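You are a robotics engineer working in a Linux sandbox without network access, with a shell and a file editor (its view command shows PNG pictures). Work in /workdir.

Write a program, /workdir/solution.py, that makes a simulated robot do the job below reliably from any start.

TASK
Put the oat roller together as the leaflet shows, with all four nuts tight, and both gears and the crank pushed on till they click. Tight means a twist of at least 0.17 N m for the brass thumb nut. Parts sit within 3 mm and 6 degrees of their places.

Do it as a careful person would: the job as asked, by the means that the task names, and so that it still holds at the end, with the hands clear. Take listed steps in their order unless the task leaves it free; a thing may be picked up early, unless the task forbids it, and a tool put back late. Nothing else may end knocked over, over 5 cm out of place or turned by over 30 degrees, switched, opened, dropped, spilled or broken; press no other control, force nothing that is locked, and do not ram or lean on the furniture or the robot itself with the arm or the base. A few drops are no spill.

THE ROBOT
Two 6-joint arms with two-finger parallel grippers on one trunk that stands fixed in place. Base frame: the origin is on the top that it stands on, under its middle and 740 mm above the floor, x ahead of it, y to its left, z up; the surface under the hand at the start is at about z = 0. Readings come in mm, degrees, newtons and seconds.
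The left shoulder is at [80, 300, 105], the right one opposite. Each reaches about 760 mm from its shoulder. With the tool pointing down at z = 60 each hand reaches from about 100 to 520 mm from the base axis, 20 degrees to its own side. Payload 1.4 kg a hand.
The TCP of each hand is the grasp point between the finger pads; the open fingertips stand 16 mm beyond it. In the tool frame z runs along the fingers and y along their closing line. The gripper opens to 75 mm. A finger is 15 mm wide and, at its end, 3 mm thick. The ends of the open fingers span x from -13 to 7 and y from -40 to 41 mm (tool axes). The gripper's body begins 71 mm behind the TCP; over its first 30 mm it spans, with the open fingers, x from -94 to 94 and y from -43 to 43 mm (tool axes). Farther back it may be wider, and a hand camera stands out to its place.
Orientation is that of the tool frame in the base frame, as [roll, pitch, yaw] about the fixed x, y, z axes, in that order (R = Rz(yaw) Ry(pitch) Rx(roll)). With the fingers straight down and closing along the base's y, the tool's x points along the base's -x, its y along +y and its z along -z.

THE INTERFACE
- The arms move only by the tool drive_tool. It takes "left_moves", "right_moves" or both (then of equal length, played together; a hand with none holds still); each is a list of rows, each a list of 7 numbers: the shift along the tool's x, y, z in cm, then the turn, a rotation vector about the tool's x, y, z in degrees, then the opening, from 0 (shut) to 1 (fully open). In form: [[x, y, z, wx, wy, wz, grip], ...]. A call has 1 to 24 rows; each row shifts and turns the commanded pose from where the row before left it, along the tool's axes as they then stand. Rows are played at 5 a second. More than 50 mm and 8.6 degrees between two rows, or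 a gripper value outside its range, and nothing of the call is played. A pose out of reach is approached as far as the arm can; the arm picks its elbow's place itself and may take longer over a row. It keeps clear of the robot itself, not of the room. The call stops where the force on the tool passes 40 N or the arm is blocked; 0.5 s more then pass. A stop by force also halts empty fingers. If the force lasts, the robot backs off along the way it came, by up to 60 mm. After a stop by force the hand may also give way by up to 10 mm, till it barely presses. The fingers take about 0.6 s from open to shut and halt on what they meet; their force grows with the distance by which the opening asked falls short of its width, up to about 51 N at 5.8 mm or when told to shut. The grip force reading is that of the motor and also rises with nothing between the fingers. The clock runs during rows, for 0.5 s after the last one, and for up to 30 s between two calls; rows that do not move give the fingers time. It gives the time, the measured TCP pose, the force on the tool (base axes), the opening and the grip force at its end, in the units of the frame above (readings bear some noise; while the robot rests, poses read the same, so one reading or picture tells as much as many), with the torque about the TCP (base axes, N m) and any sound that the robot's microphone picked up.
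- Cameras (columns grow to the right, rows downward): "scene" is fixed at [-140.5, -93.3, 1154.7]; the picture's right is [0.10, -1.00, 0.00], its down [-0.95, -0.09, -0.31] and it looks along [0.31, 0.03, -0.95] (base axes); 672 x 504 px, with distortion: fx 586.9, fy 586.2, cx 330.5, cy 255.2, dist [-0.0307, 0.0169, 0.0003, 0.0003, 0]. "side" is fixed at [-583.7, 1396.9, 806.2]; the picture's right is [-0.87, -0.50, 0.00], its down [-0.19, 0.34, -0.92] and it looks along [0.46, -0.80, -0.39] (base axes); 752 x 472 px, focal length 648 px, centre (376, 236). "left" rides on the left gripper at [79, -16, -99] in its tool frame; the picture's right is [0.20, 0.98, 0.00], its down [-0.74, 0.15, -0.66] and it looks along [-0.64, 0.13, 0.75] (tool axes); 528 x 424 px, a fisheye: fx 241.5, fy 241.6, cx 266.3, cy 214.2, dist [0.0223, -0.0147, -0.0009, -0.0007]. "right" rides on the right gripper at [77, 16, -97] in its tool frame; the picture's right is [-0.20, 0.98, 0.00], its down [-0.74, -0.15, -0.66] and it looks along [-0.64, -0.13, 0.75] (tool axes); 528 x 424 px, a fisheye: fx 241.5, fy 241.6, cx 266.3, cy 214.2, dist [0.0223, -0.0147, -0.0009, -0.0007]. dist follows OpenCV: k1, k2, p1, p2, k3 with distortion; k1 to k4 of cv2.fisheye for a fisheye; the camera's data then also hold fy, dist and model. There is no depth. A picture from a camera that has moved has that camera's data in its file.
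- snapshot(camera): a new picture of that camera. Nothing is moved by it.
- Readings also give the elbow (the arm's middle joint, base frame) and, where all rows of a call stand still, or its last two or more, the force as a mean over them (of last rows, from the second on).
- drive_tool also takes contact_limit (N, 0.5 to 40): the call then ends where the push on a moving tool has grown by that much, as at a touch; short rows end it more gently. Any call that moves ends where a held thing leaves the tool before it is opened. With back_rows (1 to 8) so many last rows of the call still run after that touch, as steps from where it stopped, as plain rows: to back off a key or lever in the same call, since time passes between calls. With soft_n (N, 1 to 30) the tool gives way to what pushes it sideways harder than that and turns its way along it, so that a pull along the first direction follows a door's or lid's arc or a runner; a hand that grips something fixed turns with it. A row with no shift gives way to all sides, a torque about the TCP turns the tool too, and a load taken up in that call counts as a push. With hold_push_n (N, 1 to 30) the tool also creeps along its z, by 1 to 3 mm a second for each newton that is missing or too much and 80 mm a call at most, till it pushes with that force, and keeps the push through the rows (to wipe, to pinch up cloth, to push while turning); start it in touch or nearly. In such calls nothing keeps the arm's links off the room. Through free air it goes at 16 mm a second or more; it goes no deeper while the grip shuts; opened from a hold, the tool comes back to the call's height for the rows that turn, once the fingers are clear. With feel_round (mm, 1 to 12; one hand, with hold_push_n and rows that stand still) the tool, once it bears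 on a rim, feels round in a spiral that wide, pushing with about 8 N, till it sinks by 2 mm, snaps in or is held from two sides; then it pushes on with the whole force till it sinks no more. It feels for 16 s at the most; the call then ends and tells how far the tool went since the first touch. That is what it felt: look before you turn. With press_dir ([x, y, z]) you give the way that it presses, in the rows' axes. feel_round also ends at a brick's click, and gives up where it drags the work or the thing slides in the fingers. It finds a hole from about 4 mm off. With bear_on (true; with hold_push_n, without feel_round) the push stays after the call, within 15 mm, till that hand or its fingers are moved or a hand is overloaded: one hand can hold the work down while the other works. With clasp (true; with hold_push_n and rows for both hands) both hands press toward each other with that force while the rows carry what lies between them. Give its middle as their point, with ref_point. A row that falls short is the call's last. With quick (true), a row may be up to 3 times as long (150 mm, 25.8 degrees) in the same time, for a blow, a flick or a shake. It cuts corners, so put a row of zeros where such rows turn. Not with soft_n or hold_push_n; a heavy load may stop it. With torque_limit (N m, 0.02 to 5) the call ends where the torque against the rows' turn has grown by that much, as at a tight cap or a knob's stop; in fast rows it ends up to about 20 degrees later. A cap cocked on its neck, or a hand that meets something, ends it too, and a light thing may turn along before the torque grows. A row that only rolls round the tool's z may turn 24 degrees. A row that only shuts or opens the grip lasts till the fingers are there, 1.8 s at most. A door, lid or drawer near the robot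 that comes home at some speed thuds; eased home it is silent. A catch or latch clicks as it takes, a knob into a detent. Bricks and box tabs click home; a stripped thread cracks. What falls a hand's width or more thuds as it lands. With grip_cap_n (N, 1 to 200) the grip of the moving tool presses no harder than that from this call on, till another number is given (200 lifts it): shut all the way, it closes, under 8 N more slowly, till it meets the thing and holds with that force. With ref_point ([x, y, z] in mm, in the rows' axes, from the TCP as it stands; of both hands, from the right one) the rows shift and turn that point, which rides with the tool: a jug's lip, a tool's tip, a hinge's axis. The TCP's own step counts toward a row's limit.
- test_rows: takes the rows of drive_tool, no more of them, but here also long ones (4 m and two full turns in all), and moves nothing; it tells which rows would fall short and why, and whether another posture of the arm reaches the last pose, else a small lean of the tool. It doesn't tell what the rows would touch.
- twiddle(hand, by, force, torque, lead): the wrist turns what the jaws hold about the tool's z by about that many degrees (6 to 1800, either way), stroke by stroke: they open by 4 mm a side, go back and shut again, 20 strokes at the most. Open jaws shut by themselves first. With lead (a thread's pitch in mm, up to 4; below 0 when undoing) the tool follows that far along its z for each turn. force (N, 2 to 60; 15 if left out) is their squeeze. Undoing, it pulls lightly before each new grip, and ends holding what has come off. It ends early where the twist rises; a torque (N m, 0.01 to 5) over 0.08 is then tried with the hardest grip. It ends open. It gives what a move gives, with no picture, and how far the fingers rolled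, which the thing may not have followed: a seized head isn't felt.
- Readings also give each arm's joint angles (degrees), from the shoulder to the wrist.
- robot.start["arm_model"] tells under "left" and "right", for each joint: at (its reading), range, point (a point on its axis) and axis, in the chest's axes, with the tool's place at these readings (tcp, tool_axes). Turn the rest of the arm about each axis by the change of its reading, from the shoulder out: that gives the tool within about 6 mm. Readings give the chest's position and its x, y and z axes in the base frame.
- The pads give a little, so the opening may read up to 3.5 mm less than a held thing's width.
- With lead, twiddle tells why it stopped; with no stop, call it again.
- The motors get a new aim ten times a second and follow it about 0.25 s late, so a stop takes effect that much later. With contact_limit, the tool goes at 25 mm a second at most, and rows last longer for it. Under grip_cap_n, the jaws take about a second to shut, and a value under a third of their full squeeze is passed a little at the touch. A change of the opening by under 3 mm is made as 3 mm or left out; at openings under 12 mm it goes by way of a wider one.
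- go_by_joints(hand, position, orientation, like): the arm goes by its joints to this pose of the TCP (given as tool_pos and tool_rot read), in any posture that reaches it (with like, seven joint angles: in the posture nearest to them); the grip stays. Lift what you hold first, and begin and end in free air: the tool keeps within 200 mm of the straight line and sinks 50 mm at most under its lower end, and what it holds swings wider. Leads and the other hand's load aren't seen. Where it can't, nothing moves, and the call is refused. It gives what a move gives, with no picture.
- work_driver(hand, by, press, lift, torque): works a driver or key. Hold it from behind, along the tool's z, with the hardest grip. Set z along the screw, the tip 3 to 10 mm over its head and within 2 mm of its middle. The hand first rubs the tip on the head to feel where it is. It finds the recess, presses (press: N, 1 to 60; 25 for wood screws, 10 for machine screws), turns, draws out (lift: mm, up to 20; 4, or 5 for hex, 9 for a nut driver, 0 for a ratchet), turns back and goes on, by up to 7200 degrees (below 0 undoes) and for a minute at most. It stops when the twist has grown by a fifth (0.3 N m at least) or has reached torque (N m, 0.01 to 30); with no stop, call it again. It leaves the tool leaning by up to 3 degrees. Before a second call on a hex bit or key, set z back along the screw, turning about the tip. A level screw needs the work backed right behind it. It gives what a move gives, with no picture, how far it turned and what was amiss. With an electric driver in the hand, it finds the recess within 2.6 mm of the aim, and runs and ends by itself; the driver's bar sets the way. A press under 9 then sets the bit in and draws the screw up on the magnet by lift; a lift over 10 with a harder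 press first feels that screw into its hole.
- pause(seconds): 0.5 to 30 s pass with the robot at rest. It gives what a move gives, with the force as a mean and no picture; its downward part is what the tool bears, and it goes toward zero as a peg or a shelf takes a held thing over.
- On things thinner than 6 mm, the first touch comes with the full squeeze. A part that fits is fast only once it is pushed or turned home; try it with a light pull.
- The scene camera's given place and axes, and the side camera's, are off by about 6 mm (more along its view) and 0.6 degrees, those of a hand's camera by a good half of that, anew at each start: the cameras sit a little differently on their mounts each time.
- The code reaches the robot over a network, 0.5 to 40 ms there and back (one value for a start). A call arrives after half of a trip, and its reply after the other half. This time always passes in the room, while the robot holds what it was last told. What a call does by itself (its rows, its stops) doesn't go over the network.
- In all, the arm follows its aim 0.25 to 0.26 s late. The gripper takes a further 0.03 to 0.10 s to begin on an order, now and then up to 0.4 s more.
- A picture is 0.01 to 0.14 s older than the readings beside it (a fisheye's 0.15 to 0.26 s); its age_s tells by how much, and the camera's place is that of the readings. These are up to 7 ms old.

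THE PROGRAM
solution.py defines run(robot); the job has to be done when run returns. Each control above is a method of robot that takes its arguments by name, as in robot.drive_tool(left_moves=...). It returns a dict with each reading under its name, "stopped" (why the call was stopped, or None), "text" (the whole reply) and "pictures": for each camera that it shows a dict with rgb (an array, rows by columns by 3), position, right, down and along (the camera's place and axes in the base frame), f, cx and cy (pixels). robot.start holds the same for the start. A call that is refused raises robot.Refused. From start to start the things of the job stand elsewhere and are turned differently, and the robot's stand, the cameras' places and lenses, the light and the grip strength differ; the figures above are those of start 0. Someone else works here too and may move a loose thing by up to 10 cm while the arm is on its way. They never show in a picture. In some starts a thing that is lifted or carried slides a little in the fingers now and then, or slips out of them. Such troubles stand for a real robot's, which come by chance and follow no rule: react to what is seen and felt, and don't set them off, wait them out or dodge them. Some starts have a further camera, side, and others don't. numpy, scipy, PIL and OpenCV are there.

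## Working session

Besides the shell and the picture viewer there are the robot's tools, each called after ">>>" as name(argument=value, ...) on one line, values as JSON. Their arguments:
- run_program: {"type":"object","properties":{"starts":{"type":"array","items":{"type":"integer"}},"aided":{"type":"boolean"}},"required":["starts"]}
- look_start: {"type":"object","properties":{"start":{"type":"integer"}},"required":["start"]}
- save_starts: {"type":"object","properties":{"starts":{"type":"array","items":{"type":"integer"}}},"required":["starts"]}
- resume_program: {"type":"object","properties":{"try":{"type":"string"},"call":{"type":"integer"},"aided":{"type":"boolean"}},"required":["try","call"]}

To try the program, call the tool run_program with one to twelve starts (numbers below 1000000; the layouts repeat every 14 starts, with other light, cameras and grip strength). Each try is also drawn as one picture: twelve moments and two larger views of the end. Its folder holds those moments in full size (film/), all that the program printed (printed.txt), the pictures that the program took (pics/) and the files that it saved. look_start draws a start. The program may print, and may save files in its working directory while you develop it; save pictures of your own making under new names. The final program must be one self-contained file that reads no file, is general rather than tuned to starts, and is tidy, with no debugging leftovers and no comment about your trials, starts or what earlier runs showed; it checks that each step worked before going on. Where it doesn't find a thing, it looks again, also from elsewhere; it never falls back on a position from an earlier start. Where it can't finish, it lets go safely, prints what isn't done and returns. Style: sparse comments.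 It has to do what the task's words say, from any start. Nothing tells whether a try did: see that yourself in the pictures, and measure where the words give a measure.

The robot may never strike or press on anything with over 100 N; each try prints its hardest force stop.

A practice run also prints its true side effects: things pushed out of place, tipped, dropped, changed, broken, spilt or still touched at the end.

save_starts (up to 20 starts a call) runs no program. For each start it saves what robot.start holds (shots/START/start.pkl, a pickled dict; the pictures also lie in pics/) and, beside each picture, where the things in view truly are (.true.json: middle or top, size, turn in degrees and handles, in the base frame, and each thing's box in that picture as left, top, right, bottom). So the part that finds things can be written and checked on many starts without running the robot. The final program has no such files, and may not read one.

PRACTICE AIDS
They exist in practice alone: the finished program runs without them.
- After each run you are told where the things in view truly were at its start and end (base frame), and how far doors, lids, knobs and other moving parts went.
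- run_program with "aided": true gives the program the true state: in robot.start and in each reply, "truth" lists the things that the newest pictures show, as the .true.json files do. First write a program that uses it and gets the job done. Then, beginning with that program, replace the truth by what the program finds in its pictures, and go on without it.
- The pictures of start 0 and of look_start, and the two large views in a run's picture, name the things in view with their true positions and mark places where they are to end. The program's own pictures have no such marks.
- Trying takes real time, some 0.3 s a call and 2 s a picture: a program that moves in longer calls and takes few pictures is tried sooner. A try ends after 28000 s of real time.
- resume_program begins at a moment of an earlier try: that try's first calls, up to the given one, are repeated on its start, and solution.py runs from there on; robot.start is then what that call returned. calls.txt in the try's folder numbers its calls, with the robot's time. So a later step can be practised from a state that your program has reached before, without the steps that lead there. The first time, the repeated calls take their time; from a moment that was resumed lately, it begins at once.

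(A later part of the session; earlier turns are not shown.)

```bash
cd /workdir; cat src/l_job.py
```

```text
# ---------------------------------------------------------------- the job

CARRIERS = {'fluted roller': 'frame', 'black roller': 'frame', 'white gear': 'black roller', 'brass gear': 'fluted roller',
            'crank': 'fluted roller', 'hopper': 'bar', 'lid': 'hopper'}
RING = rz(np.arange(0, 360, 60.0))[:, :3, 0]
PRESS_SPOTS = {'frame': [(0, -30, 82), (0, 0, 82), (0, 30, 82)], 'bar': [(0, -26, 9.8), (0, 26, 9.8)],
               'white gear': 9 * RING + (0, 0, 12), 'brass gear': 10 * RING + (0, 0, 12), 'crank': [(17, 0, 0), (17, 0, -5)]}
ASIDE = {'box': 2.2, 'fluted roller': 2.8, 'black roller': 2.8, 'hopper': 2.8, 'lid': 2.8}
NUT_TRAVEL = 1960


class Job(Hauler):
    def anchor(self, kind):
        """The kit's frame as it is given by the parts that a kind of part sits on."""
        carriers = self.world.of(CARRIERS.get(kind))
        if not carriers:
            return self.base.pose
        own = [(-40, 0, 0), (40, 0, 0)] if len(carriers) == 1 else [(0, 0, 0)]
        due, found = (np.vstack([apply(T, own) for T in poses]) for poses in zip(*[(t.seat.goal, t.rel) for t in carriers]))
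        angle = np.angle(complex(*(found[1] - found[0])[:2]) / complex(*(due[1] - due[0])[:2]), True)
        return self.base.pose @ shift(*found.mean(0)) @ rz(angle) @ shift(*-due.mean(0))

    def fetch(self, kind, seats):
        """Gets a part into a hand that can put it in one of the seats: (arm, seat)."""
        relays = cleared = 0
        for _ in range(12):
            self.review()
            things, places = self.loose(kind), [seat.on(self.anchor(kind)) for seat in seats]
            direct, takers = self.carry_ways(things, places), self.place_ways(things[0], places)
            log('FETCH', kind, [round(w.cost, 1) for w in direct[:3]], [round(w.cost, 1) for w in takers[:3]])  #D
            least = takers[0].cost if takers else np.inf

            def easier(skip):
                return [way for way in self.place_ways(things[0], places, skip) if way.cost < least - 1.3]

            if least > 3.2 + cleared and self.make_way(easier, ()):
                cleared += 1
            elif not takers and not direct:
                break
            else:
                thing = direct[0].thing if direct else min(things, key=lambda t: np.linalg.norm(t.middle - self.base.middle))
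                if not direct or not relays and direct[0].cost > least + 3.5:
                    givers, relays = self.lay_hold(thing), relays + 1
                    if not direct and self.carry_ways([thing], places) or self.relay(thing, givers, takers):
                        continue
                    if not direct and relays > 3:
                        break
                    if not direct:
                        self.put_aside(thing, [(*thing.middle[:2], 60)])
                        continue
                self.pick(direct[0].thing, direct[0])
                return direct[0].arm, seats[direct[0].place]
        raise Trouble('the %s cannot be brought to its place' % kind)

    def mount(self, kind):
        taken = [t.seat.goal[:3, 3] for t in self.world.of(kind) if t.seat]
        arm, seat = self.fetch(kind, [s for s in SEATS[kind] if not any(np.allclose(s.goal[:3, 3], p) for p in taken)])
        thing, arm.clicked = arm.held, False
        turn, spare = self.insert(arm, lambda: seat.on(self.anchor(kind)))
        place = seat.on(self.anchor(kind))
        if kind == 'box':
            self.lower_box(arm, place, turn, spare)
        elif kind in CLICKING:
            self.push_on(arm, place, turn)
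        else:
            if kind == 'frame':
                self.slide(arm, place, turn, 4, within=3.5)
                arm.line(moved(place.at(2), place.lean) @ turn @ inv(thing.rel), 3, trust=0)
            if not self.slide(arm, place, turn, place.short, place.lean) and place.left(thing.pose) > place.short + 6:
                raise Trouble('the %s sticks on its way in' % kind)
        thing.seat, thing.clicked = copy(seat), arm.clicked
        thing.seat.goal = moved(seat.goal, seat.home) @ (np.eye(4) if kind == 'crank' else turn)
        self.let_go(arm, arm.hold.opening(spare), self.base)
        return thing, arm

    def lower_box(self, arm, place, turn, spare):
        """Brings the box down clear of the back stop, as far as the hand allows, and then up against it."""
        room, tool = Room(arm, alone=True), turn @ inv(arm.held.rel)
        clear = [d for d in (0.5, 3) if room.crowding(place.at(d, moved(place.goal, place.home) @ tool)[None], arm.hold.opening(spare)) < np.inf]
        short = min(clear + [place.short])
        if not self.slide(arm, place, turn, short + 1.5, within=2.5):
            raise Trouble('the box sticks on its way in')
        arm.line(moved(place.at(short), place.lean) @ tool, 2, trust=0, rest=3)

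    def push_on(self, arm, place, turn):
        """Slides the held part along its shaft and pushes till it clicks, or as hard as the wrist can."""
        thing = arm.held
        if place.left(thing.pose) > 5:
            self.slide(arm, place, turn, 3.5, within=2.5)
        if place.left(thing.pose) > 8:
            raise Trouble('the %s sticks on its shaft' % thing.kind)
        if not arm.clicked:
            self.push(arm, place.goal @ turn @ inv(thing.rel), thing.rel[:3, 3], place.out, (6, 12, 18, 24, 30))

    def inspect(self, arm, thing):
        """Fits a part that was put in to a new picture, starting from each of the ways in which it may sit."""
        home, view = thing.seat.on(inv(self.base.pose) @ self.anchor(thing.kind)), View(arm.picture())
        arm.look(view, thing)
        sd = np.hypot(home.play, spread(0.8, 0.3 + 1.7 * np.abs(home.out @ home.goal[:3, :3])))
        guesses, trials = [home.goal, thing.rel, home.at(4), home.at(8)], []
        if thing.kind == 'crank':
            swing = twist_of(inv(home.goal) @ thing.rel)[0]
            guesses, sd[0] = [home.at(d) @ rx(np.degrees(swing) * k) for d in (0, 3.5) for k in (1, 0.5, 0)], 0.12
        for T in guesses:
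            saved, P = self.world.keep(), self.world.P.copy()
            self.world.put(thing, T, self.base, sd)
            self.world.observe(arm, view, [thing])
            trials.append(((thing.match or 0) + 0.03 * (not trials), thing.match, self.world.keep(), self.world.P))
            self.world.P = P
            self.world.correct(saved, np.zeros(len(P)))
        _, thing.match, saved, self.world.P = max(trials, key=lambda trial: trial[0])
        self.world.correct(saved, np.zeros(len(self.world.P)))
        log('inspect', np.round([t[0] for t in trials], 2))  #D
        wider = [spread((0, k, k) if thing.kind in ROLLERS else (k, k, k * (thing.kind not in ROUND)), k) for k in (2.5, 6)]
        self.world.widen(arm, view, thing, wider, shift(*thing.shape.middle))

    def misfit(self, thing):
        """How far a part is from home along its way in and across it, and by what angle."""
        kind, place = thing.kind, thing.seat.on(self.anchor(thing.kind))
        axis = 0 if kind in (*ROLLERS, 'crank') else 2
        tilt = np.degrees(np.arccos(min(place.goal[:3, axis] @ thing.pose[:3, axis], 1)))
        aside, angle = gap(place.at(place.left(thing.pose)), thing.pose)
        log('MISFIT', kind, thing.match, np.round([place.left(thing.pose), aside, tilt, angle], 1), self.off(thing, place, np.eye(4)))  #D
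        return place.left(thing.pose), aside, angle if kind in ('box', 'hopper', 'lid') else tilt

    def sits(self, thing):
        left, aside, angle = self.misfit(thing)
        return left < 2 and aside < ASIDE.get(thing.kind, 5) and angle < (8 if thing.kind in ROUND else 4.5)

    def check(self, thing, arm):
        """Looks how a part sits, from more sides if that is in doubt; False if it does not show."""
        self.world.loosen(self.base, spread((0, 0, 0.3), (0.5, 0.5, 0)))
        sights, shun, before = [], None, thing.rel
        for _ in range(3):
            arm, thing.rel = arm or self.vantage(thing.middle, 170, shun), before
            self.inspect(arm, thing)
            if (thing.match or 0) > 0.42:
                fine = self.sits(thing) or thing.kind == 'nut' and not thing.clicked and self.misfit(thing)[1] < 2.5
                if fine and thing.match > 0.55:
                    return True
                sights.append((thing.match + 0.08 * fine, thing.rel))
                if len(sights) > 1:
                    break
            shun, arm = arm.camera[:3, 3], None
        thing.rel = max(sights, key=lambda sight: sight[0])[1] if sights else before
        return bool(sights)

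    def finish(self, thing, arm):
        """Checks that a part is home, and presses or screws it home or takes it up again if it is not."""
        kind, seat = thing.kind, thing.seat
        for tries in range(5):
            if not self.check(thing, arm):
                if self.has_fallen(thing):
                    break
                thing.rel = seat.goal
            (left, aside, angle), place = self.misfit(thing), seat.on(self.anchor(kind))
            if self.sits(thing) and (thing.clicked or kind not in (*CLICKING, 'nut') or kind in CLICKING and tries > 1):
                return
            if kind == 'nut' and aside < 5:
                arm = self.screw(thing, arm)
            elif kind == 'box' and left < 2 and angle < 4.5 and tries < 2:
                arm = self.shove(thing, place.goal, (0, -77.5, 22), -self.base.pose[:3, 1])
            elif kind in PRESS_SPOTS and aside < 5:
                spots = np.array(PRESS_SPOTS[kind], float)
                heights = apply(thing.rel, spots) @ seat.out
                forces = (8, 16, 24, 32, 40, 48) if kind in CLICKING else (5, 10 + 5 * tries)
                arm = self.press(thing, place, spots[heights > heights.max() - 1.2], forces, 14 * (kind in ROUND))
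                thing.clicked |= arm.clicked
            else:
                self.take_out(thing, place)
                break
        raise Trouble('the %s does not sit right' % kind)

    def take_out(self, thing, place):
        self.world.hand_over(thing, None)
        thing.seat = None
        for way in self.pick_ways(thing)[:1]:
            self.pick(thing, way)
            way.arm.place = place

    def hang(self, crank):
        """Swings the crank down to hang straight."""
        for _ in range(3):
            swing = twist_of(inv(crank.seat.goal) @ crank.rel)[0]
            log('SWING', np.degrees(swing))  #D
            if abs(np.degrees(swing)) < 3:
                return
            side, goal = np.sign(swing), crank.pose @ rx(-np.degrees(swing))
            self.check(crank, self.shove(crank, goal, (44, 11 * side, -55), side * goal[:3, 1]))

    def has_fallen(self, thing):
        """Whether a part that does not show in its seat lies on the table instead."""
        rel, spot = thing.rel, self.base.middle[:2]
        if self.find([thing], [self.shoot(self.scene)], (spot - 260, spot + 260), 0.8):
            thing.seat = None
            return True
        self.world.put(thing, rel, self.base, spread(1, 1))
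        return False

    def sweep(self, arm, nut):
        """The longest clear arc of tool poses round a nut, in the tightening direction, with its worth."""
        room, found = Room(arm, (nut,), alone=True), [(-9, None)]
        axis = shift(*nut.pose[:2, 3], self.base.pose[2, 3] + BAR_TOP + 12.5)
        for lean in (-45, -35, -25, -15, 0):
            G = axis @ rz(-np.arange(0, 360, 10.0)) @ DOWN @ ry(lean) @ shift(z=-10)
            Q, margin = arm.joints_for(G, False)
            clear = [m > 5 and room.crowding(T[None], 34) < 1 for T, m in zip(G, margin)]
            for i in np.flatnonzero(clear):
                arc = [i]
                for k in np.arange(i + 1, i + 19) % 36:
                    if not clear[k] or np.abs(Q[k] - Q[arc[-1]]).max() > 22:
                        break
                    arc.append(k)
                arc = arc[:len(arc) - 1 + len(arc) % 2]
                found.append((len(arc) + min(margin[arc].min(), 20) / 20 + lean / 100, G[arc]))
        return max(found, key=lambda f: f[0])

    def run_down(self, arm, nut, arc):
        """Spins a nut with quick, light strokes to just short of its seat."""
        aims = list(arm.chain.forward(arm.joints_for(arc[::2])[0]))
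        for _ in range(50):
            count = min(len(aims), int((NUT_TRAVEL - nut.turned) / 20) + 1)
            if count < 3:
                break
            here = int(np.argmin([gap(arm.aim, A)[1] for A in aims]))
            back = [arm.aim] + aims[here::-1][1:] + aims[:1]
            done = arm.play(back + aims[:count], [34] * len(back) + [20] * count, quick=True)
            nut.turned += 20 * (count - 1 if done else np.argmin([gap(arm.aim, A)[1] for A in aims]))
            log('stroke', nut.turned, arm.stopped, round(self.twist(arm, nut), 2), arm.opening, arm.squeeze, arm.force)  #D
        arm.resync()

    def twist(self, arm, nut):
        return arm.torque[2] + np.cross(arm.pose[:3, 3] - nut.pose[:3, 3], arm.force)[2] / 1000

    def tighten(self, arm, nut, arc):
        """Turns a nut on with the hardest grip until it resists well beyond the twist asked for."""
        Q = arm.joints_for(arc)[0]
        for _ in range(2500 // (10 * len(arc))):
            here = int(np.abs(Q - arm.q).sum(1).argmin())
            arm.fingers(34)
            arm.follow(Q[here::-1], trust=0, rest=1, quick=True)
            arm.fingers(0)
            if not 19 < arm.opening < 26:
                raise Trouble('the grip on a nut failed')
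            arm.follow(Q[1:], trust=0, rest=0, torque_limit=0.22)
            log('tighten', arm.stopped, self.twist(arm, nut), arm.opening, arm.force, int(np.abs(Q - arm.q).sum(1).argmin()))  #D
            if arm.stopped or self.twist(arm, nut) > 0.18:
                T = arm.pose
                for extra in (4, 9, 14):
                    arm.line(shift(*nut.pose[:3, 3]) @ rz(-extra) @ shift(*-nut.pose[:3, 3]) @ T, trust=0, rest=0)
                    log('  more', extra, self.twist(arm, nut), arm.opening, arm.force)  #D
                    if self.twist(arm, nut) > 0.35:
                        return True
        return False

    def screw(self, nut, near):
        self.world.pin(nut, nut.seat.at(nut.seat.left(nut.rel)), nut.seat.play)
        _, arc, arm = max(((*self.sweep(a, nut), a) for a in self.arms), key=lambda f: f[0] + 2 * (f[2] is near))
        if arc is None or len(arc) < 5:
            raise Trouble('a nut cannot be turned')
        log('ARC', arm.side, len(arc), arc[0][:3, 2])  #D
        start = int(np.argmin([gap(arm.pose, G)[1] for G in arc[::2]])) * 2
        self.go(arm, arm.joints_for(arc[start] @ shift(z=-30))[0], 34)
        arm.look()
        arc = moved(arc, apply(self.base.pose, nut.seat.goal[:3, 3]) + 12.5 * UP - apply(arc[0], (0, 0, 10)))
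        arm.line(arc[start])
        arm.settle(arc[start], (0, 0, 10), within=0.6)
        self.run_down(arm, nut, arc)
        self.world.put(nut, nut.seat.at(0.5), self.base, spread((0.2, 0.2, 0.01), (0.2, 0.2, 2)))
        nut.clicked = self.tighten(arm, nut, arc)
        arm.resync()
        arm.fingers(34)
        arm.retreat()
        return arm

    def fit(self, kind):
        """Fits one more part of a kind."""
        thing, arm = next(((t, None) for t in self.world.of(kind) if t.seat and not t.done), None) or self.mount(kind)
        self.finish(thing, arm)
        thing.done, self.tried = True, None
        if kind != 'crank':
            self.world.pin(thing, inv(self.base.pose) @ self.anchor(kind) @ thing.seat.goal, thing.seat.play)
        show_truth(self, kind)  #D

    def persist(self, step, *arguments):
        for tries_left in range(5, -1, -1):
            try:
                return step(*arguments)
            except Exception as trouble:
                self.free_hands(trouble)
                if not tries_left:
                    raise

    def free_hands(self, trouble):
        for _ in range(3):
            with suppress(Exception):
                return self.recover(trouble)
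        for arm in self.arms:
            if arm.held:
                self.abandon(arm)

    def abandon(self, arm):
        """Lowers the held thing until it meets something, and lets go."""
        thing = arm.held
        with suppress(Trouble):
            arm.line(moved(arm.pose, -outline(thing)[:, 2].min() * UP), 8, trust=0, contact_limit=5)
        self.let_go(arm, arm.hold.opening(3), None)
        thing.lost = True

    def steps(self):
        yield self.survey,
        yield self.bring_base,
        for kind in SEATS:
            yield from [(self.fit, kind)] * COUNT[kind]
            if kind == 'crank':
                yield self.hang, *self.world.of(kind)

    def assemble(self):
        for step in self.steps():
            self.persist(*step)
```

```bash
cd /workdir; cat src/i_job.py src/h_marm.py
```

```text
# ---------------------------------------------------------------- carrying things

TIP = np.array([0.0, 0.0, 15.5])
SEARCH = np.array([(0, 0), (1.2, 0), (-1.2, 0), (0, 0), (0, 1), (0, -1), (2.4, 0), (-2.4, 0), (1.4, 1.2), (-1.4, -1.2), (1.4, -1.2), (-1.4, 1.2)])


class Place:
    """Where a thing is to go: it comes in against `out` and first meets its seat `entry` before the goal.

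    It is let go `short` of the goal, leaning aside by `lean`, and comes to rest within `play` of `home` from the goal."""

    def __init__(self, goal, entry=0.0, play=None, out=UP, lean=(0, 0, 0), home=(0, 0, 0), short=0.0, turns=None, push=0.0):
        self.out, self.lean, self.home = np.array([out, lean, home], float)
        self.goal, self.entry, self.play, self.short, self.turns, self.push = goal, entry, play, short, turns, push

    def on(self, T):
        place = copy(self)
        place.goal, place.out, place.lean, place.home = T @ self.goal, *(T[:3, :3] @ v for v in (self.out, self.lean, self.home))
        return place

    def left(self, T):
        return (T[:3, 3] - self.goal[:3, 3]) @ self.out

    def at(self, distance, goal=None):
        return moved(self.goal if goal is None else goal, self.out * distance)

    def goals(self, kind):
        return self.goal @ (symmetries(kind) if self.turns is None else self.turns)

    def paths(self, G):
        free = moved(self.at(self.short, G), self.home)
        return np.stack([free, self.at(self.entry / 2, G), free @ shift(z=-18), free @ shift(z=-36), self.at(self.entry + 16, G)], -3)


def shaft_seat(y, x, end, rest, push, turns=None):
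    return Place(shift(x, y, SHAFT_Z) @ rest, end - x, spread(0.6, (0.5, 0.5, 0.5)), (1, 0, 0), turns=turns, push=push)


SEATS = {
    'frame': [Place(shift(STUD_X, 0, PLATE), STUD_TOP - PLATE, spread((0.1, 0.1, 0.8), (0.8, 0.6, 0.1)), lean=(2, 0, 0)).on(rz(a))
              for a in (0, 180)],
    'box': [Place(shift(0, -2.2, PLATE), FRAME_TOP - PLATE, spread((0.1, 0.1, 1), (1, 1, 0.1)), lean=(0, 4.5, 0), home=(0, 3, 0), short=5.5)],
    'fluted roller': [Place(shift(0, -ROLLER_Y, SHAFT_Z), 21, spread((0.1, 0.2, 0.5), (0.7, 0.5, 0.2)))],
    'black roller': [Place(shift(0, ROLLER_Y, SHAFT_Z), 21, spread((0.1, 0.2, 0.5), (0.7, 0.5, 0.2)))],
    'bar': [Place(shift(a * STUD_X, 0, FRAME_TOP), STUD_TOP - FRAME_TOP, spread((0.2, 0.2, 0.7), (0.5, 0.5, 0.1)),
                  lean=(0.7 * a, 0, 0), short=5.5) for a in (-1, 1)],
    'nut': [Place(shift(*at, BAR_TOP), STUD_TOP - BAR_TOP, spread(0.3, (0.2, 0.2, 0.2)), short=6) for at in STUDS],
    'white gear': [shaft_seat(ROLLER_Y, 48, 60, ry(90), 16)],
    'brass gear': [shaft_seat(-ROLLER_Y, 48, 74, ry(90), 16)],
    'crank': [shaft_seat(-ROLLER_Y, 61, 74, np.eye(4), 8, rx(np.arange(-45, 46, 7.5)))],
    'hopper': [Place(shift(0, 0, BAR_TOP), 11, spread((0.2, 0.2, 1), (0.8, 0.8, 0.2)))],
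    'lid': [Place(shift(0, 0, BAR_TOP + 70), 6, spread((0.2, 0.2, 1.5), (1.2, 1.2, 0.2)))]}


def pick_paths(G):
    return np.stack([G, G @ shift(z=-18), G @ shift(z=-42), moved(G, 22 * UP)], -3)


def slant(paths):
    """A cost for a tilted closing line; infinite where the hand would dip into the table."""
    low = apply(paths[:, 0], hand_shape(20, 1.0).hull)[..., 2].min(-1)
    return np.where(low > -4, 0.6 * paths[:, 0, 2, 1] ** 2, np.inf)


def wrench(arm, poses, force, slack=0.0):
    """A cost for what a push with the fingertips asks of the soft wrist."""
    torque = np.abs(arm.chain.effort(arm.joints_for(poses, False)[0], TIP, force)[..., 3:]).max(-1)
    return np.where(torque < 3 + slack / 5, torque ** 2 / 2, np.inf)


def touches(spot, out, toward, azimuths, leans, opening=0):
    """Tool poses whose foremost fingertip corner touches a spot on a face that looks along `out`."""
    side = unit(np.cross(toward, out))
    frame = pose(np.array([np.cross(side, -out), side, -out]).T, spot)
    G = frame @ rz(np.array(azimuths, float))[:, None, None] @ ry(np.array(leans, float))[:, None] @ rz(np.arange(0, 360, 15.0))
    G, tips = G.reshape(-1, 4, 4), hand_shape(opening).hull
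    tips = apply(G, tips[tips[:, 2] > 15]) - spot
    weight = np.exp(-(tips @ out))[..., None]
    contact = (tips * weight).sum(1) / weight.sum(1)
    return moved(G, -contact + (contact @ out - (tips @ out).min(1))[:, None] * out)


class Choices:
    """What each grip would cost one arm at one end of a carry; the exact cost is worked out on demand."""

    def __init__(self, room, grips, paths, spares, costs=0.0):
        self.room, self.grips, self.paths, self.spares, self.known = room, grips, paths, spares, {}
        self.costs = costs + slant(paths.reshape(-1, *paths.shape[2:])).reshape(paths.shape[:2])
        self.bound = (self.costs + strain(room.arm, paths, room.slack).max(-1)).min(1)

    def exact(self, i):
        """Cost, index of the path, and the room to leave beside each finger."""
        if i not in self.known:
            for k, spare in enumerate(self.spares):
                cost, j = self.room.best(self.paths[i], self.costs[i], self.grips[i].opening(spare))
                self.known[i] = cost + k, j, spare
                if j is not None:
                    break
        return self.known[i]

    def some(self, count):
        """The cheaper of the ways that work."""
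        order = [i for i in np.argsort(self.bound + [g.cost for g in self.grips]) if self.bound[i] < np.inf]
        return list(islice((Way(self, i) for i in order if self.exact(i)[0] < np.inf), count))


class Way:
    """How one arm uses one grip at one end of a carry."""

    def __init__(self, choices, i):
        self.arm, self.grip = choices.room.arm, choices.grips[i]
        cost, self.index, self.spare = choices.exact(i)
        self.cost, self.path, self.swept = cost + self.grip.cost, choices.paths[i][self.index], np.zeros((0, 4))

    @property
    def zone(self):
        """Spheres round the room that it needs."""
        arm, hand = self.arm, hand_shape(round(self.grip.opening(self.spare)), self.arm.chain.sign).balls
        C, r = arm_balls(arm, arm.joints_for(self.path[0], False)[0], False)
        return np.vstack([np.c_[C, r], self.swept, *[placed(T, hand) for T in self.path]])


def placed(T, balls):
    return np.c_[apply(T, balls[:, :3]), balls[:, 3]]


def by_cost(ways):
    return sorted(ways, key=lambda way: way.cost)


def pick_choices(room, kind, T, grips):
    tools = np.array([g.tool for g in grips])[:, None]
    return Choices(room, grips, pick_paths(T @ symmetries(kind) @ tools), (6, 3))


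def place_costs(arm, place, goals, G, slack=0.0):
    """What it costs to push a thing home with the tool at G, and to leave it swung away from its rest."""
    costs = wrench(arm, G, -place.push * place.out, slack) if place.push else 0.0
    return costs + 8 * (place.turns is not None) * (1 - goals[..., 2, 2])


def place_choices(room, kind, place, grips):
    goals = place.goals(kind)
    G = goals @ np.array([g.tool for g in grips])[:, None]
    return Choices(room, grips, place.paths(G), (3.5, 2), place_costs(room.arm, place, goals, G, room.slack))


def cheapest(first, second):
    """The way to pick whose grip serves both ends of a carry best, in a list that is empty if there is none."""
    own = np.array([g.cost for g in first.grips])
    bound, found = own + first.bound + second.bound, []
    for i in np.argsort(bound):
        least = found[0].cost if found else np.inf
        if bound[i] >= least - 0.3:
            break
        cost = own[i] + second.exact(i)[0]
        if cost + first.bound[i] < least and cost + first.exact(i)[0] < least:
            found = [Way(first, i)]
            found[0].cost += second.exact(i)[0]
    return found


class Hands(Scout):
    """Picking up and putting down."""

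    def grasp(self, thing, way):
        arm, grip, turn = way.arm, way.grip, symmetries(thing.kind)[way.index]
        tool, centre, self.tried = turn @ grip.tool, apply(turn, grip.centre), grip
        log('PICK', thing.kind, arm.side, np.round(thing.pose[:3, 3]), 'tool z', np.round((thing.pose @ tool)[:3, 2], 2), 'x', np.round((thing.pose @ tool)[:3, 0], 2), 'centre', grip.centre, 'cost', round(grip.cost, 2), round(way.cost, 2), way.spare)  #D
        self.go(arm, arm.joints_for(thing.pose @ tool @ shift(z=-42))[0], grip.opening(way.spare))
        self.world.loosen(thing, spread((0, 0, thing.kind not in ROUND), (1, 1, 0)), flat_axes(thing))
        self.sight(arm, thing)
        arm.line(thing.pose @ tool @ shift(z=-18))
        self.sight(arm, thing)
        arm.line(thing.pose @ tool, 8)
        arm.settle(thing.pose @ tool, apply(inv(tool), centre), within=0.6)
        arm.hold = Grip(tool, centre, grip.width, grip.cost)

    def pick(self, thing, way):
        self.grasp(thing, way)
        arm, grip, tool, centre = way.arm, way.grip, way.arm.hold.tool, way.arm.hold.centre
        if thing.pose[2, 3] < 30:
            thing.stood = thing.pose
        self.world.hand_over(thing, arm)
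        arm.fingers(0)
        log('closed', arm.opening, 'for', grip.width, 'rel', np.round(twist_of(inv(tool) @ inv(thing.rel)) * [57.3, 57.3, 57.3, 1, 1, 1], 1))  #D
        if not max(grip.width - 4.5, 0.8) < arm.opening < grip.width + 2.5:
            self.let_go(arm, max(grip.opening(way.spare), arm.opening + 6), None)
            thing.lost = True
            raise Trouble('the grip on the %s failed' % thing.kind)
        axes = pose(tool[:3, :3], centre)
        self.world.loosen(thing, spread((1.5, 0.5, 1.5), (0.4, 1.5, 0.4)), axes)
        self.world.pin(thing, inv(tool), spread((0.5, 20, 0.5), (20, 0.2, 20)), axes)
        arm.load = WEIGHT.get(thing.kind, 0.3)
        arm.line(moved(arm.pose, 22 * UP), 8, rest=2)
        self.check_hold(arm, 1.0)

    def check_hold(self, arm, slip):
        """Sees how the held thing lies in the fingers now; True if it has slid."""
        thing, sd = arm.held, spread((0.4, 1.5, 0.8), (1, 0.1, 1))
        before, axes = thing.rel, pose(inv(thing.rel)[:3, :3], arm.hold.centre)
        self.world.loosen(thing, slip * sd, axes)
        arm.look()
        self.world.widen(arm, arm.view, thing, (4 * sd, 8 * sd), axes)
        log('in hand', np.round(twist_of(inv(arm.hold.tool) @ inv(thing.rel)) * [57.3, 57.3, 57.3, 1, 1, 1], 1), thing.match, 'F', arm.force, arm.torque)  #D
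        return max(gap(before @ axes, thing.rel @ axes)) > 3.5

    def let_go(self, arm, opening, parent):
        thing = arm.held
        self.world.hand_over(thing, parent)
        arm.load, arm.push, arm.target = 0.0, None, arm.q
        arm.play([arm.chain.forward(arm.q)] * 3, [arm.grip, opening, opening])
        self.world.loosen(thing, spread(0.7, 0.7))
        arm.retreat()

    def carry(self, arm, place):
        """Brings the held thing to just before its place; returns the goal chosen and the room beside the fingers."""
        thing, arm.place = arm.held, place
        for _ in range(3):
            grip = Grip(inv(thing.rel), arm.hold.centre, arm.hold.width, 0)
            cost, j, spare = place_choices(Room(arm, alone=True, slack=2.5), thing.kind, place, [grip]).exact(0)
            if j is None:
                raise Trouble('the %s cannot be put in place as it is held' % thing.kind)
            turn = inv(place.goal) @ place.goals(thing.kind)[j]
            log('CARRY', thing.kind, round(cost, 1), 'tool z', np.round((place.goal @ turn @ grip.tool)[:3, 2], 2))  #D
            self.go(arm, arm.joints_for(place.at(place.entry + 16) @ turn @ grip.tool)[0])
            if not self.check_hold(arm, 1.5):
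                break
        return turn, spare

    def set_down(self, arm, T):
        thing, place = arm.held, Place(T, 8 * (arm.held.kind in ROLLERS))
        turn, spare = self.carry(arm, place)
        arm.line(place.at(5) @ turn @ inv(thing.rel))
        arm.line(place.at(-1.5) @ turn @ inv(thing.rel), 3, trust=0)
        self.let_go(arm, arm.hold.opening(spare), None)
        self.world.put_on_table(thing, T if thing.kind in ROLLERS else T @ turn, 2, 3)
        self.sight(arm, thing)

    def insert(self, arm, locate):
        """Feeds the held thing a little way into the place that `locate` gives from what is known."""
        thing = arm.held
        turn, spare = self.carry(arm, locate())
        for offset in SEARCH:
            for _ in range(2):
                place = locate()
                T = place.at(place.entry + 3) @ turn @ inv(thing.rel)
                arm.line(T, 6)
                self.check_hold(arm, 0.3)
                place = locate()
                if gap(T @ thing.rel, place.at(place.entry + 3) @ turn)[0] < 1.5:
                    break
            across = unit(np.cross(place.out, thing.middle - arm.camera[:3, 3]))
            T = moved(place.at(place.entry + 2.5), offset @ np.array([np.cross(across, place.out), across])) @ turn @ inv(thing.rel)
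            arm.line(T)
            arm.settle(T, thing.rel[:3, 3], place.out)
            before, depth = arm.force, 8.5 if place.push else min(5.0, place.entry - place.short - 1.5 * bool(place.short))
            arm.line(moved(T, -place.out * (2.5 + depth)), 1.5, trust=0, contact_limit=14)
            left, resisted = place.left(thing.pose), (arm.force - before) @ place.out > 5
            log('bite', offset, 'left', round(left, 1), 'of', place.entry, 'F', arm.force - before, arm.torque, 'off', self.off(thing, place, turn), arm.stopped)  #D
            if left < place.entry - 5.7 or (not place.push and not resisted and left < place.entry - depth + 1.9):
                return turn, spare
            arm.line(T, 3, trust=0)
        raise Trouble('the %s does not go in' % thing.kind)

    def slide(self, arm, place, turn, end, lean=0.0, within=1.6, tries=7):
        """Slides the held thing on until it is `end` from its goal, freeing it where it catches; True if it got there."""
        thing, left = arm.held, None
        side = unit(np.cross(place.out, (0.1, 1, 0.1)))
        for k in range(tries):
            wander = lean + 1.2 * min(k, 1) * rotvec(2.4 * k * place.out) @ side
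            tool = moved(place.goal, wander) @ turn @ inv(thing.rel)
            if k:
                arm.line(place.at(min(left + 2.5, place.entry - 2), tool), 3, trust=0)
            arm.line(place.at(end - 1.5, tool), 5, trust=0, contact_limit=6 + arm.load + 1.5 * k)
            if k % 3 == 2:
                self.check_hold(arm, 0.7)
            left = place.left(thing.pose)
            log('slide', k, 'F', arm.force, arm.torque, 'off', self.off(thing, place, turn), arm.stopped)  #D
            if left < end + within:
                return True
        return False

    def off(self, thing, place, turn):  #D
        return np.round(twist_of(inv(place.goal @ turn) @ thing.pose) * [57.3, 57.3, 57.3, 1, 1, 1], 1)  #D

    def poise(self, spots, out, leans, force, distance, opening=0, skip=(), extra=()):
        """Brings a fingertip to some distance before one of some spots on a face that looks along `out`: (arm, touching pose)."""
        found = []
        for arm, spot in product(self.arms, spots):
            G = touches(spot, out, (0.1, 0.3, 1), range(0, 360, 30), leans, opening)
            paths = np.stack([moved(G, d * out) for d in (3, distance / 2, distance)], 1)
            cost, i = Room(arm, skip, extra, True).best(paths, wrench(arm, G, -force * out) + 2 * (1 + G[:, :3, 2] @ out), opening, 300)
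            if i is not None:
                found.append((cost, arm, G[i]))
        if not found:
            raise Trouble('no finger gets to the place to push')
        cost, arm, G = min(found, key=lambda f: f[0])
        log('POISE', arm.side, cost, np.round(G[:3, 2], 2), np.round(out, 2))  #D
        self.go(arm, arm.joints_for(moved(G, distance * out))[0], opening)
        return arm, G

    def press(self, thing, place, spots, forces, opening=0):
        """Presses a thing on toward its place with the fingertips, at one of some spots (in its frame), till it clicks."""
        before = thing.pose
        arm, G = self.poise(apply(before, spots), place.out, range(0, 61, 12), min(forces[-1], 18), 30, opening)
        arm.look()
        G = thing.pose @ inv(before) @ G
        arm.line(place.at(3, G))
        T = place.at(-place.left(thing.pose), G)
        self.push(arm, T, TIP, place.out, forces)
        arm.line(place.at(30, T))
        return arm

    def shove(self, thing, goal, spot, out):
        """Moves a light thing sideways to a goal, with a fingertip on a spot (in its frame) that looks along `out`."""
        before, distance = self.base.pose, max((apply(thing.pose, spot) - apply(goal, spot)) @ out, 0) + 14
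        arm, G = self.poise([apply(goal, spot)], out, range(15, 91, 15), 3, distance, 0, (thing,), [(thing.shape, goal)])
        arm.look()
        G = self.base.pose @ inv(before) @ G
        arm.line(moved(G, distance * out))
        arm.line(moved(G, -0.8 * out), 2.5, trust=0, rest=3)
        arm.line(moved(G, 14 * out), 5)
        return arm

    def push(self, arm, T, point, out, forces):
        arm.clicked = False
        for force in forces:
            went = arm.line(T, 3, trust=0, push=(point, -force * out), rest=3)
            log('push', force, 'F', round(arm.force @ out, 1), arm.force, arm.torque, 'off', apply(arm.pose, point) - apply(T, point), round(gap(arm.pose, T)[1], 1), arm.clicked)  #D
            if arm.clicked or not went or (apply(T, point) - apply(arm.pose, point)) @ out > 6:
                break
        arm.line(T, 3, trust=0)


# ---------------------------------------------------------------- moving an arm

UP = np.array([0.0, 0.0, 1.0])
STIFFNESS = np.array([300, 440, 400, 11, 14.5, 11]) * np.pi / 180


class Trouble(Exception):
    """A step did not work; it may be tried again."""


class Arm(ArmModel):
    """`aim` is the commanded pose as far as it is known, `target` the readings it should lead to."""

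    def __init__(self, robot, world, side):
        super().__init__(world, side)
        self.robot, self.clicked, self.hold, self.place = robot, False, None, None
        self.read(robot.start)
        self.target, self.aim, self.grip = self.q, self.chain.forward(self.q), self.opening
        self.push = None

    def read(self, reply):
        R = Rotation.from_euler('xyz', reply[self.side + '_tool_rot'], degrees=True).as_matrix()
        self.q = self.chain.inverse(pose(R, reply[self.side + '_tool_pos']))[0]
        self.opening, self.squeeze = reply[self.side + '_opening'], reply[self.side + '_finger_force']
        self.force = np.array(reply.get(self.side + '_mean force', reply[self.side + '_force']), float)
        self.torque = np.array(reply[self.side + '_wrist_torque'], float)
        self.stopped = reply.get('stopped')
        self.clicked |= any(sound in line for line in reply.get('text', '').split('\n') if 'heard' in line for sound in ('snap', 'click'))
        self.note(reply)  #D

    @property
    def held(self):
        return next((t for t in self.world.things if t.parent is self), None)

    def give(self, q, push=None):
        """How far the soft joints must be aimed beyond q to carry the load and put a (point, force) on it."""
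        loads = [push] if push else []
        if self.held and self.load:
            loads.append((apply(self.held.rel, self.held.shape.middle), self.load * UP))
        return sum((self.chain.effort(q, *load) for load in loads), np.zeros(np.shape(q))) / STIFFNESS

    def resync(self):
        self.target, self.push = self.q, None
        self.aim = self.chain.forward(self.q + self.give(self.q))

    def play(self, aims, grips, **options):
        rows, stride = [], 3 if options.get('quick') else 1
        for B, grip in zip(aims, grips):
            d, a = gap(self.aim, B)
            count, A = int(max(d / 48, a / 8.3) / stride) + 1, self.aim
            for k in range(count):
                C = blend(A, B, (k + 1) / count)
                step, self.aim = twist_of(inv(self.aim) @ C), C
                rows.append([*map(float, step[3:] / 10), *map(float, np.degrees(step[:3])), min(grip, 75) / 75])
        self.grip = grips[-1]
        calls = -(-len(rows) // 24)
        for k in range(calls):
            part = rows[k * len(rows) // calls:(k + 1) * len(rows) // calls]
            reply = self.robot.drive_tool(**{self.side + '_moves': part}, **options)
            self.read(reply)
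            if self.held and self.load and self.opening < max(self.hold.width - 6, 0.8):
                self.lose()
            if self.stopped or 'out of reach' in reply['text']:
                self.stopped = self.stopped or 'out of reach'
                self.resync()
                return False
        return True

    def lose(self):
        thing, self.load = self.held, 0.0
        self.world.put_on_table(thing, moved(thing.pose, -thing.middle[2] * UP), 30, 30)
        thing.lost = True
        self.resync()
        raise Trouble('the %s slipped out of the fingers' % thing.kind)

    def follow(self, way, pace=35, trust=0.5, push=None, grip=None, rest=2, **options):
        """Goes through joint waypoints; in free air, `trust` of the remaining error is learnt."""
        way = [self.target, *way]
        Q = np.vstack([np.linspace(a, b, int(np.abs(a - b).max()) + 2) for a, b in zip(way, way[1:])])
        share = np.linspace(0, 1, len(Q))[:, None]
        Q = Q + share * self.give(Q, push) + (1 - share) * self.give(Q, self.push)
        T = self.chain.forward(Q)
        turns = np.degrees(np.linalg.norm(log_rot(np.swapaxes(T[:-1, :3, :3], 1, 2) @ T[1:, :3, :3]), axis=1))
        time = np.cumsum(np.r_[0, np.maximum(np.linalg.norm(np.diff(T[:, :3, 3], axis=0), axis=1) / pace,
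                                             turns / (20 if options.get('quick') else min(7.5, pace / 2))) + 1e-9])
        count = int(time[-1] + 1 + 1.2 * (time[-1] > 1))
        speed = np.minimum(np.minimum(np.arange(count), np.arange(count)[::-1]) + 1, 2.0)
        at = np.cumsum(speed) / speed.sum() * time[-1]
        aims = self.chain.forward(np.stack([np.interp(at, time, joint) for joint in Q.T], -1))
        aims = [*aims, *[aims[-1]] * rest]
        self.target, self.push = way[-1], push
        if not self.play(aims, [self.grip if grip is None else grip] * len(aims), **options):
            return False
        self.aim = blend(self.aim, self.chain.forward(self.q + self.give(self.q, push)), trust)
        return True

    def line(self, T, pace=12, **options):
        A = self.tool_at(self.target)
        count = int(max(gap(A, T)) / 5) + 1
        Q, margin = self.joints_for(np.array([blend(A, T, (k + 1) / count) for k in range(count)]))
        if margin.min() < -3:
            raise Trouble('a pose is out of reach')
        return self.follow(np.clip(Q, Q_LOW - 1, Q_HIGH + 1), pace, **options)

    def retreat(self, distance=36):
        """Draws the hand back along its fingers, as far as the joints allow."""
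        ways = [self.pose @ shift(z=-distance * k) for k in (1, 0.8, 0.6)] + [moved(self.pose, distance * k * UP) for k in (0.7, 0.4)]
        for T in ways:
            if self.joints_for(T)[1] > -2.5:
                return self.line(T, 8)

    def settle(self, T, point, free=UP, within=0.35):
        """Brings a point of the tool frame to where T has it; along `free` a larger error is let pass."""
        for _ in range(5):
            error = apply(self.pose, point) - apply(T, point)
            if np.linalg.norm(error - 0.65 * free * (error @ free)) < within and gap(self.pose, T)[1] < 0.5:
                break
            self.line(T, trust=0.6)
        log('settle', np.round(error, 2))  #D

    def travel(self, q, grip=None):
        self.grip = max(self.grip, grip or 0)
        way = Room(self).route(self.target, q)
        if way is None:
            raise Trouble('no clear way for the %s arm' % self.side)
        if not self.follow(way[1:], 32 if self.held else 42, grip=grip):
            raise Trouble('the %s arm was stopped on its way: %s' % (self.side, self.stopped))

    def fingers(self, opening, **options):
        return self.play([self.aim] * 2, [opening] * 2, **options)

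    def picture(self):
        self.forget_play(np.exp(-np.abs(self.q - self.seen_at).max() / 15))
        self.seen_at = self.q
        return self.robot.snapshot(camera=self.side)['pictures'][self.side]

    def look(self, view=None, skip=None):
        self.view, things = view or View(self.picture()), [t for t in self.world.things if t is not skip]
        before = self.camera  #D
        for _ in range(1 if self.settled else 2):
            tracks = self.world.observe(self, self.view, things, self.held is None and self.opening > 12)
            self.looks += sum(t.quality > 0.5 for t in tracks) > 2
        self.drawn(tracks, before)  #D
```

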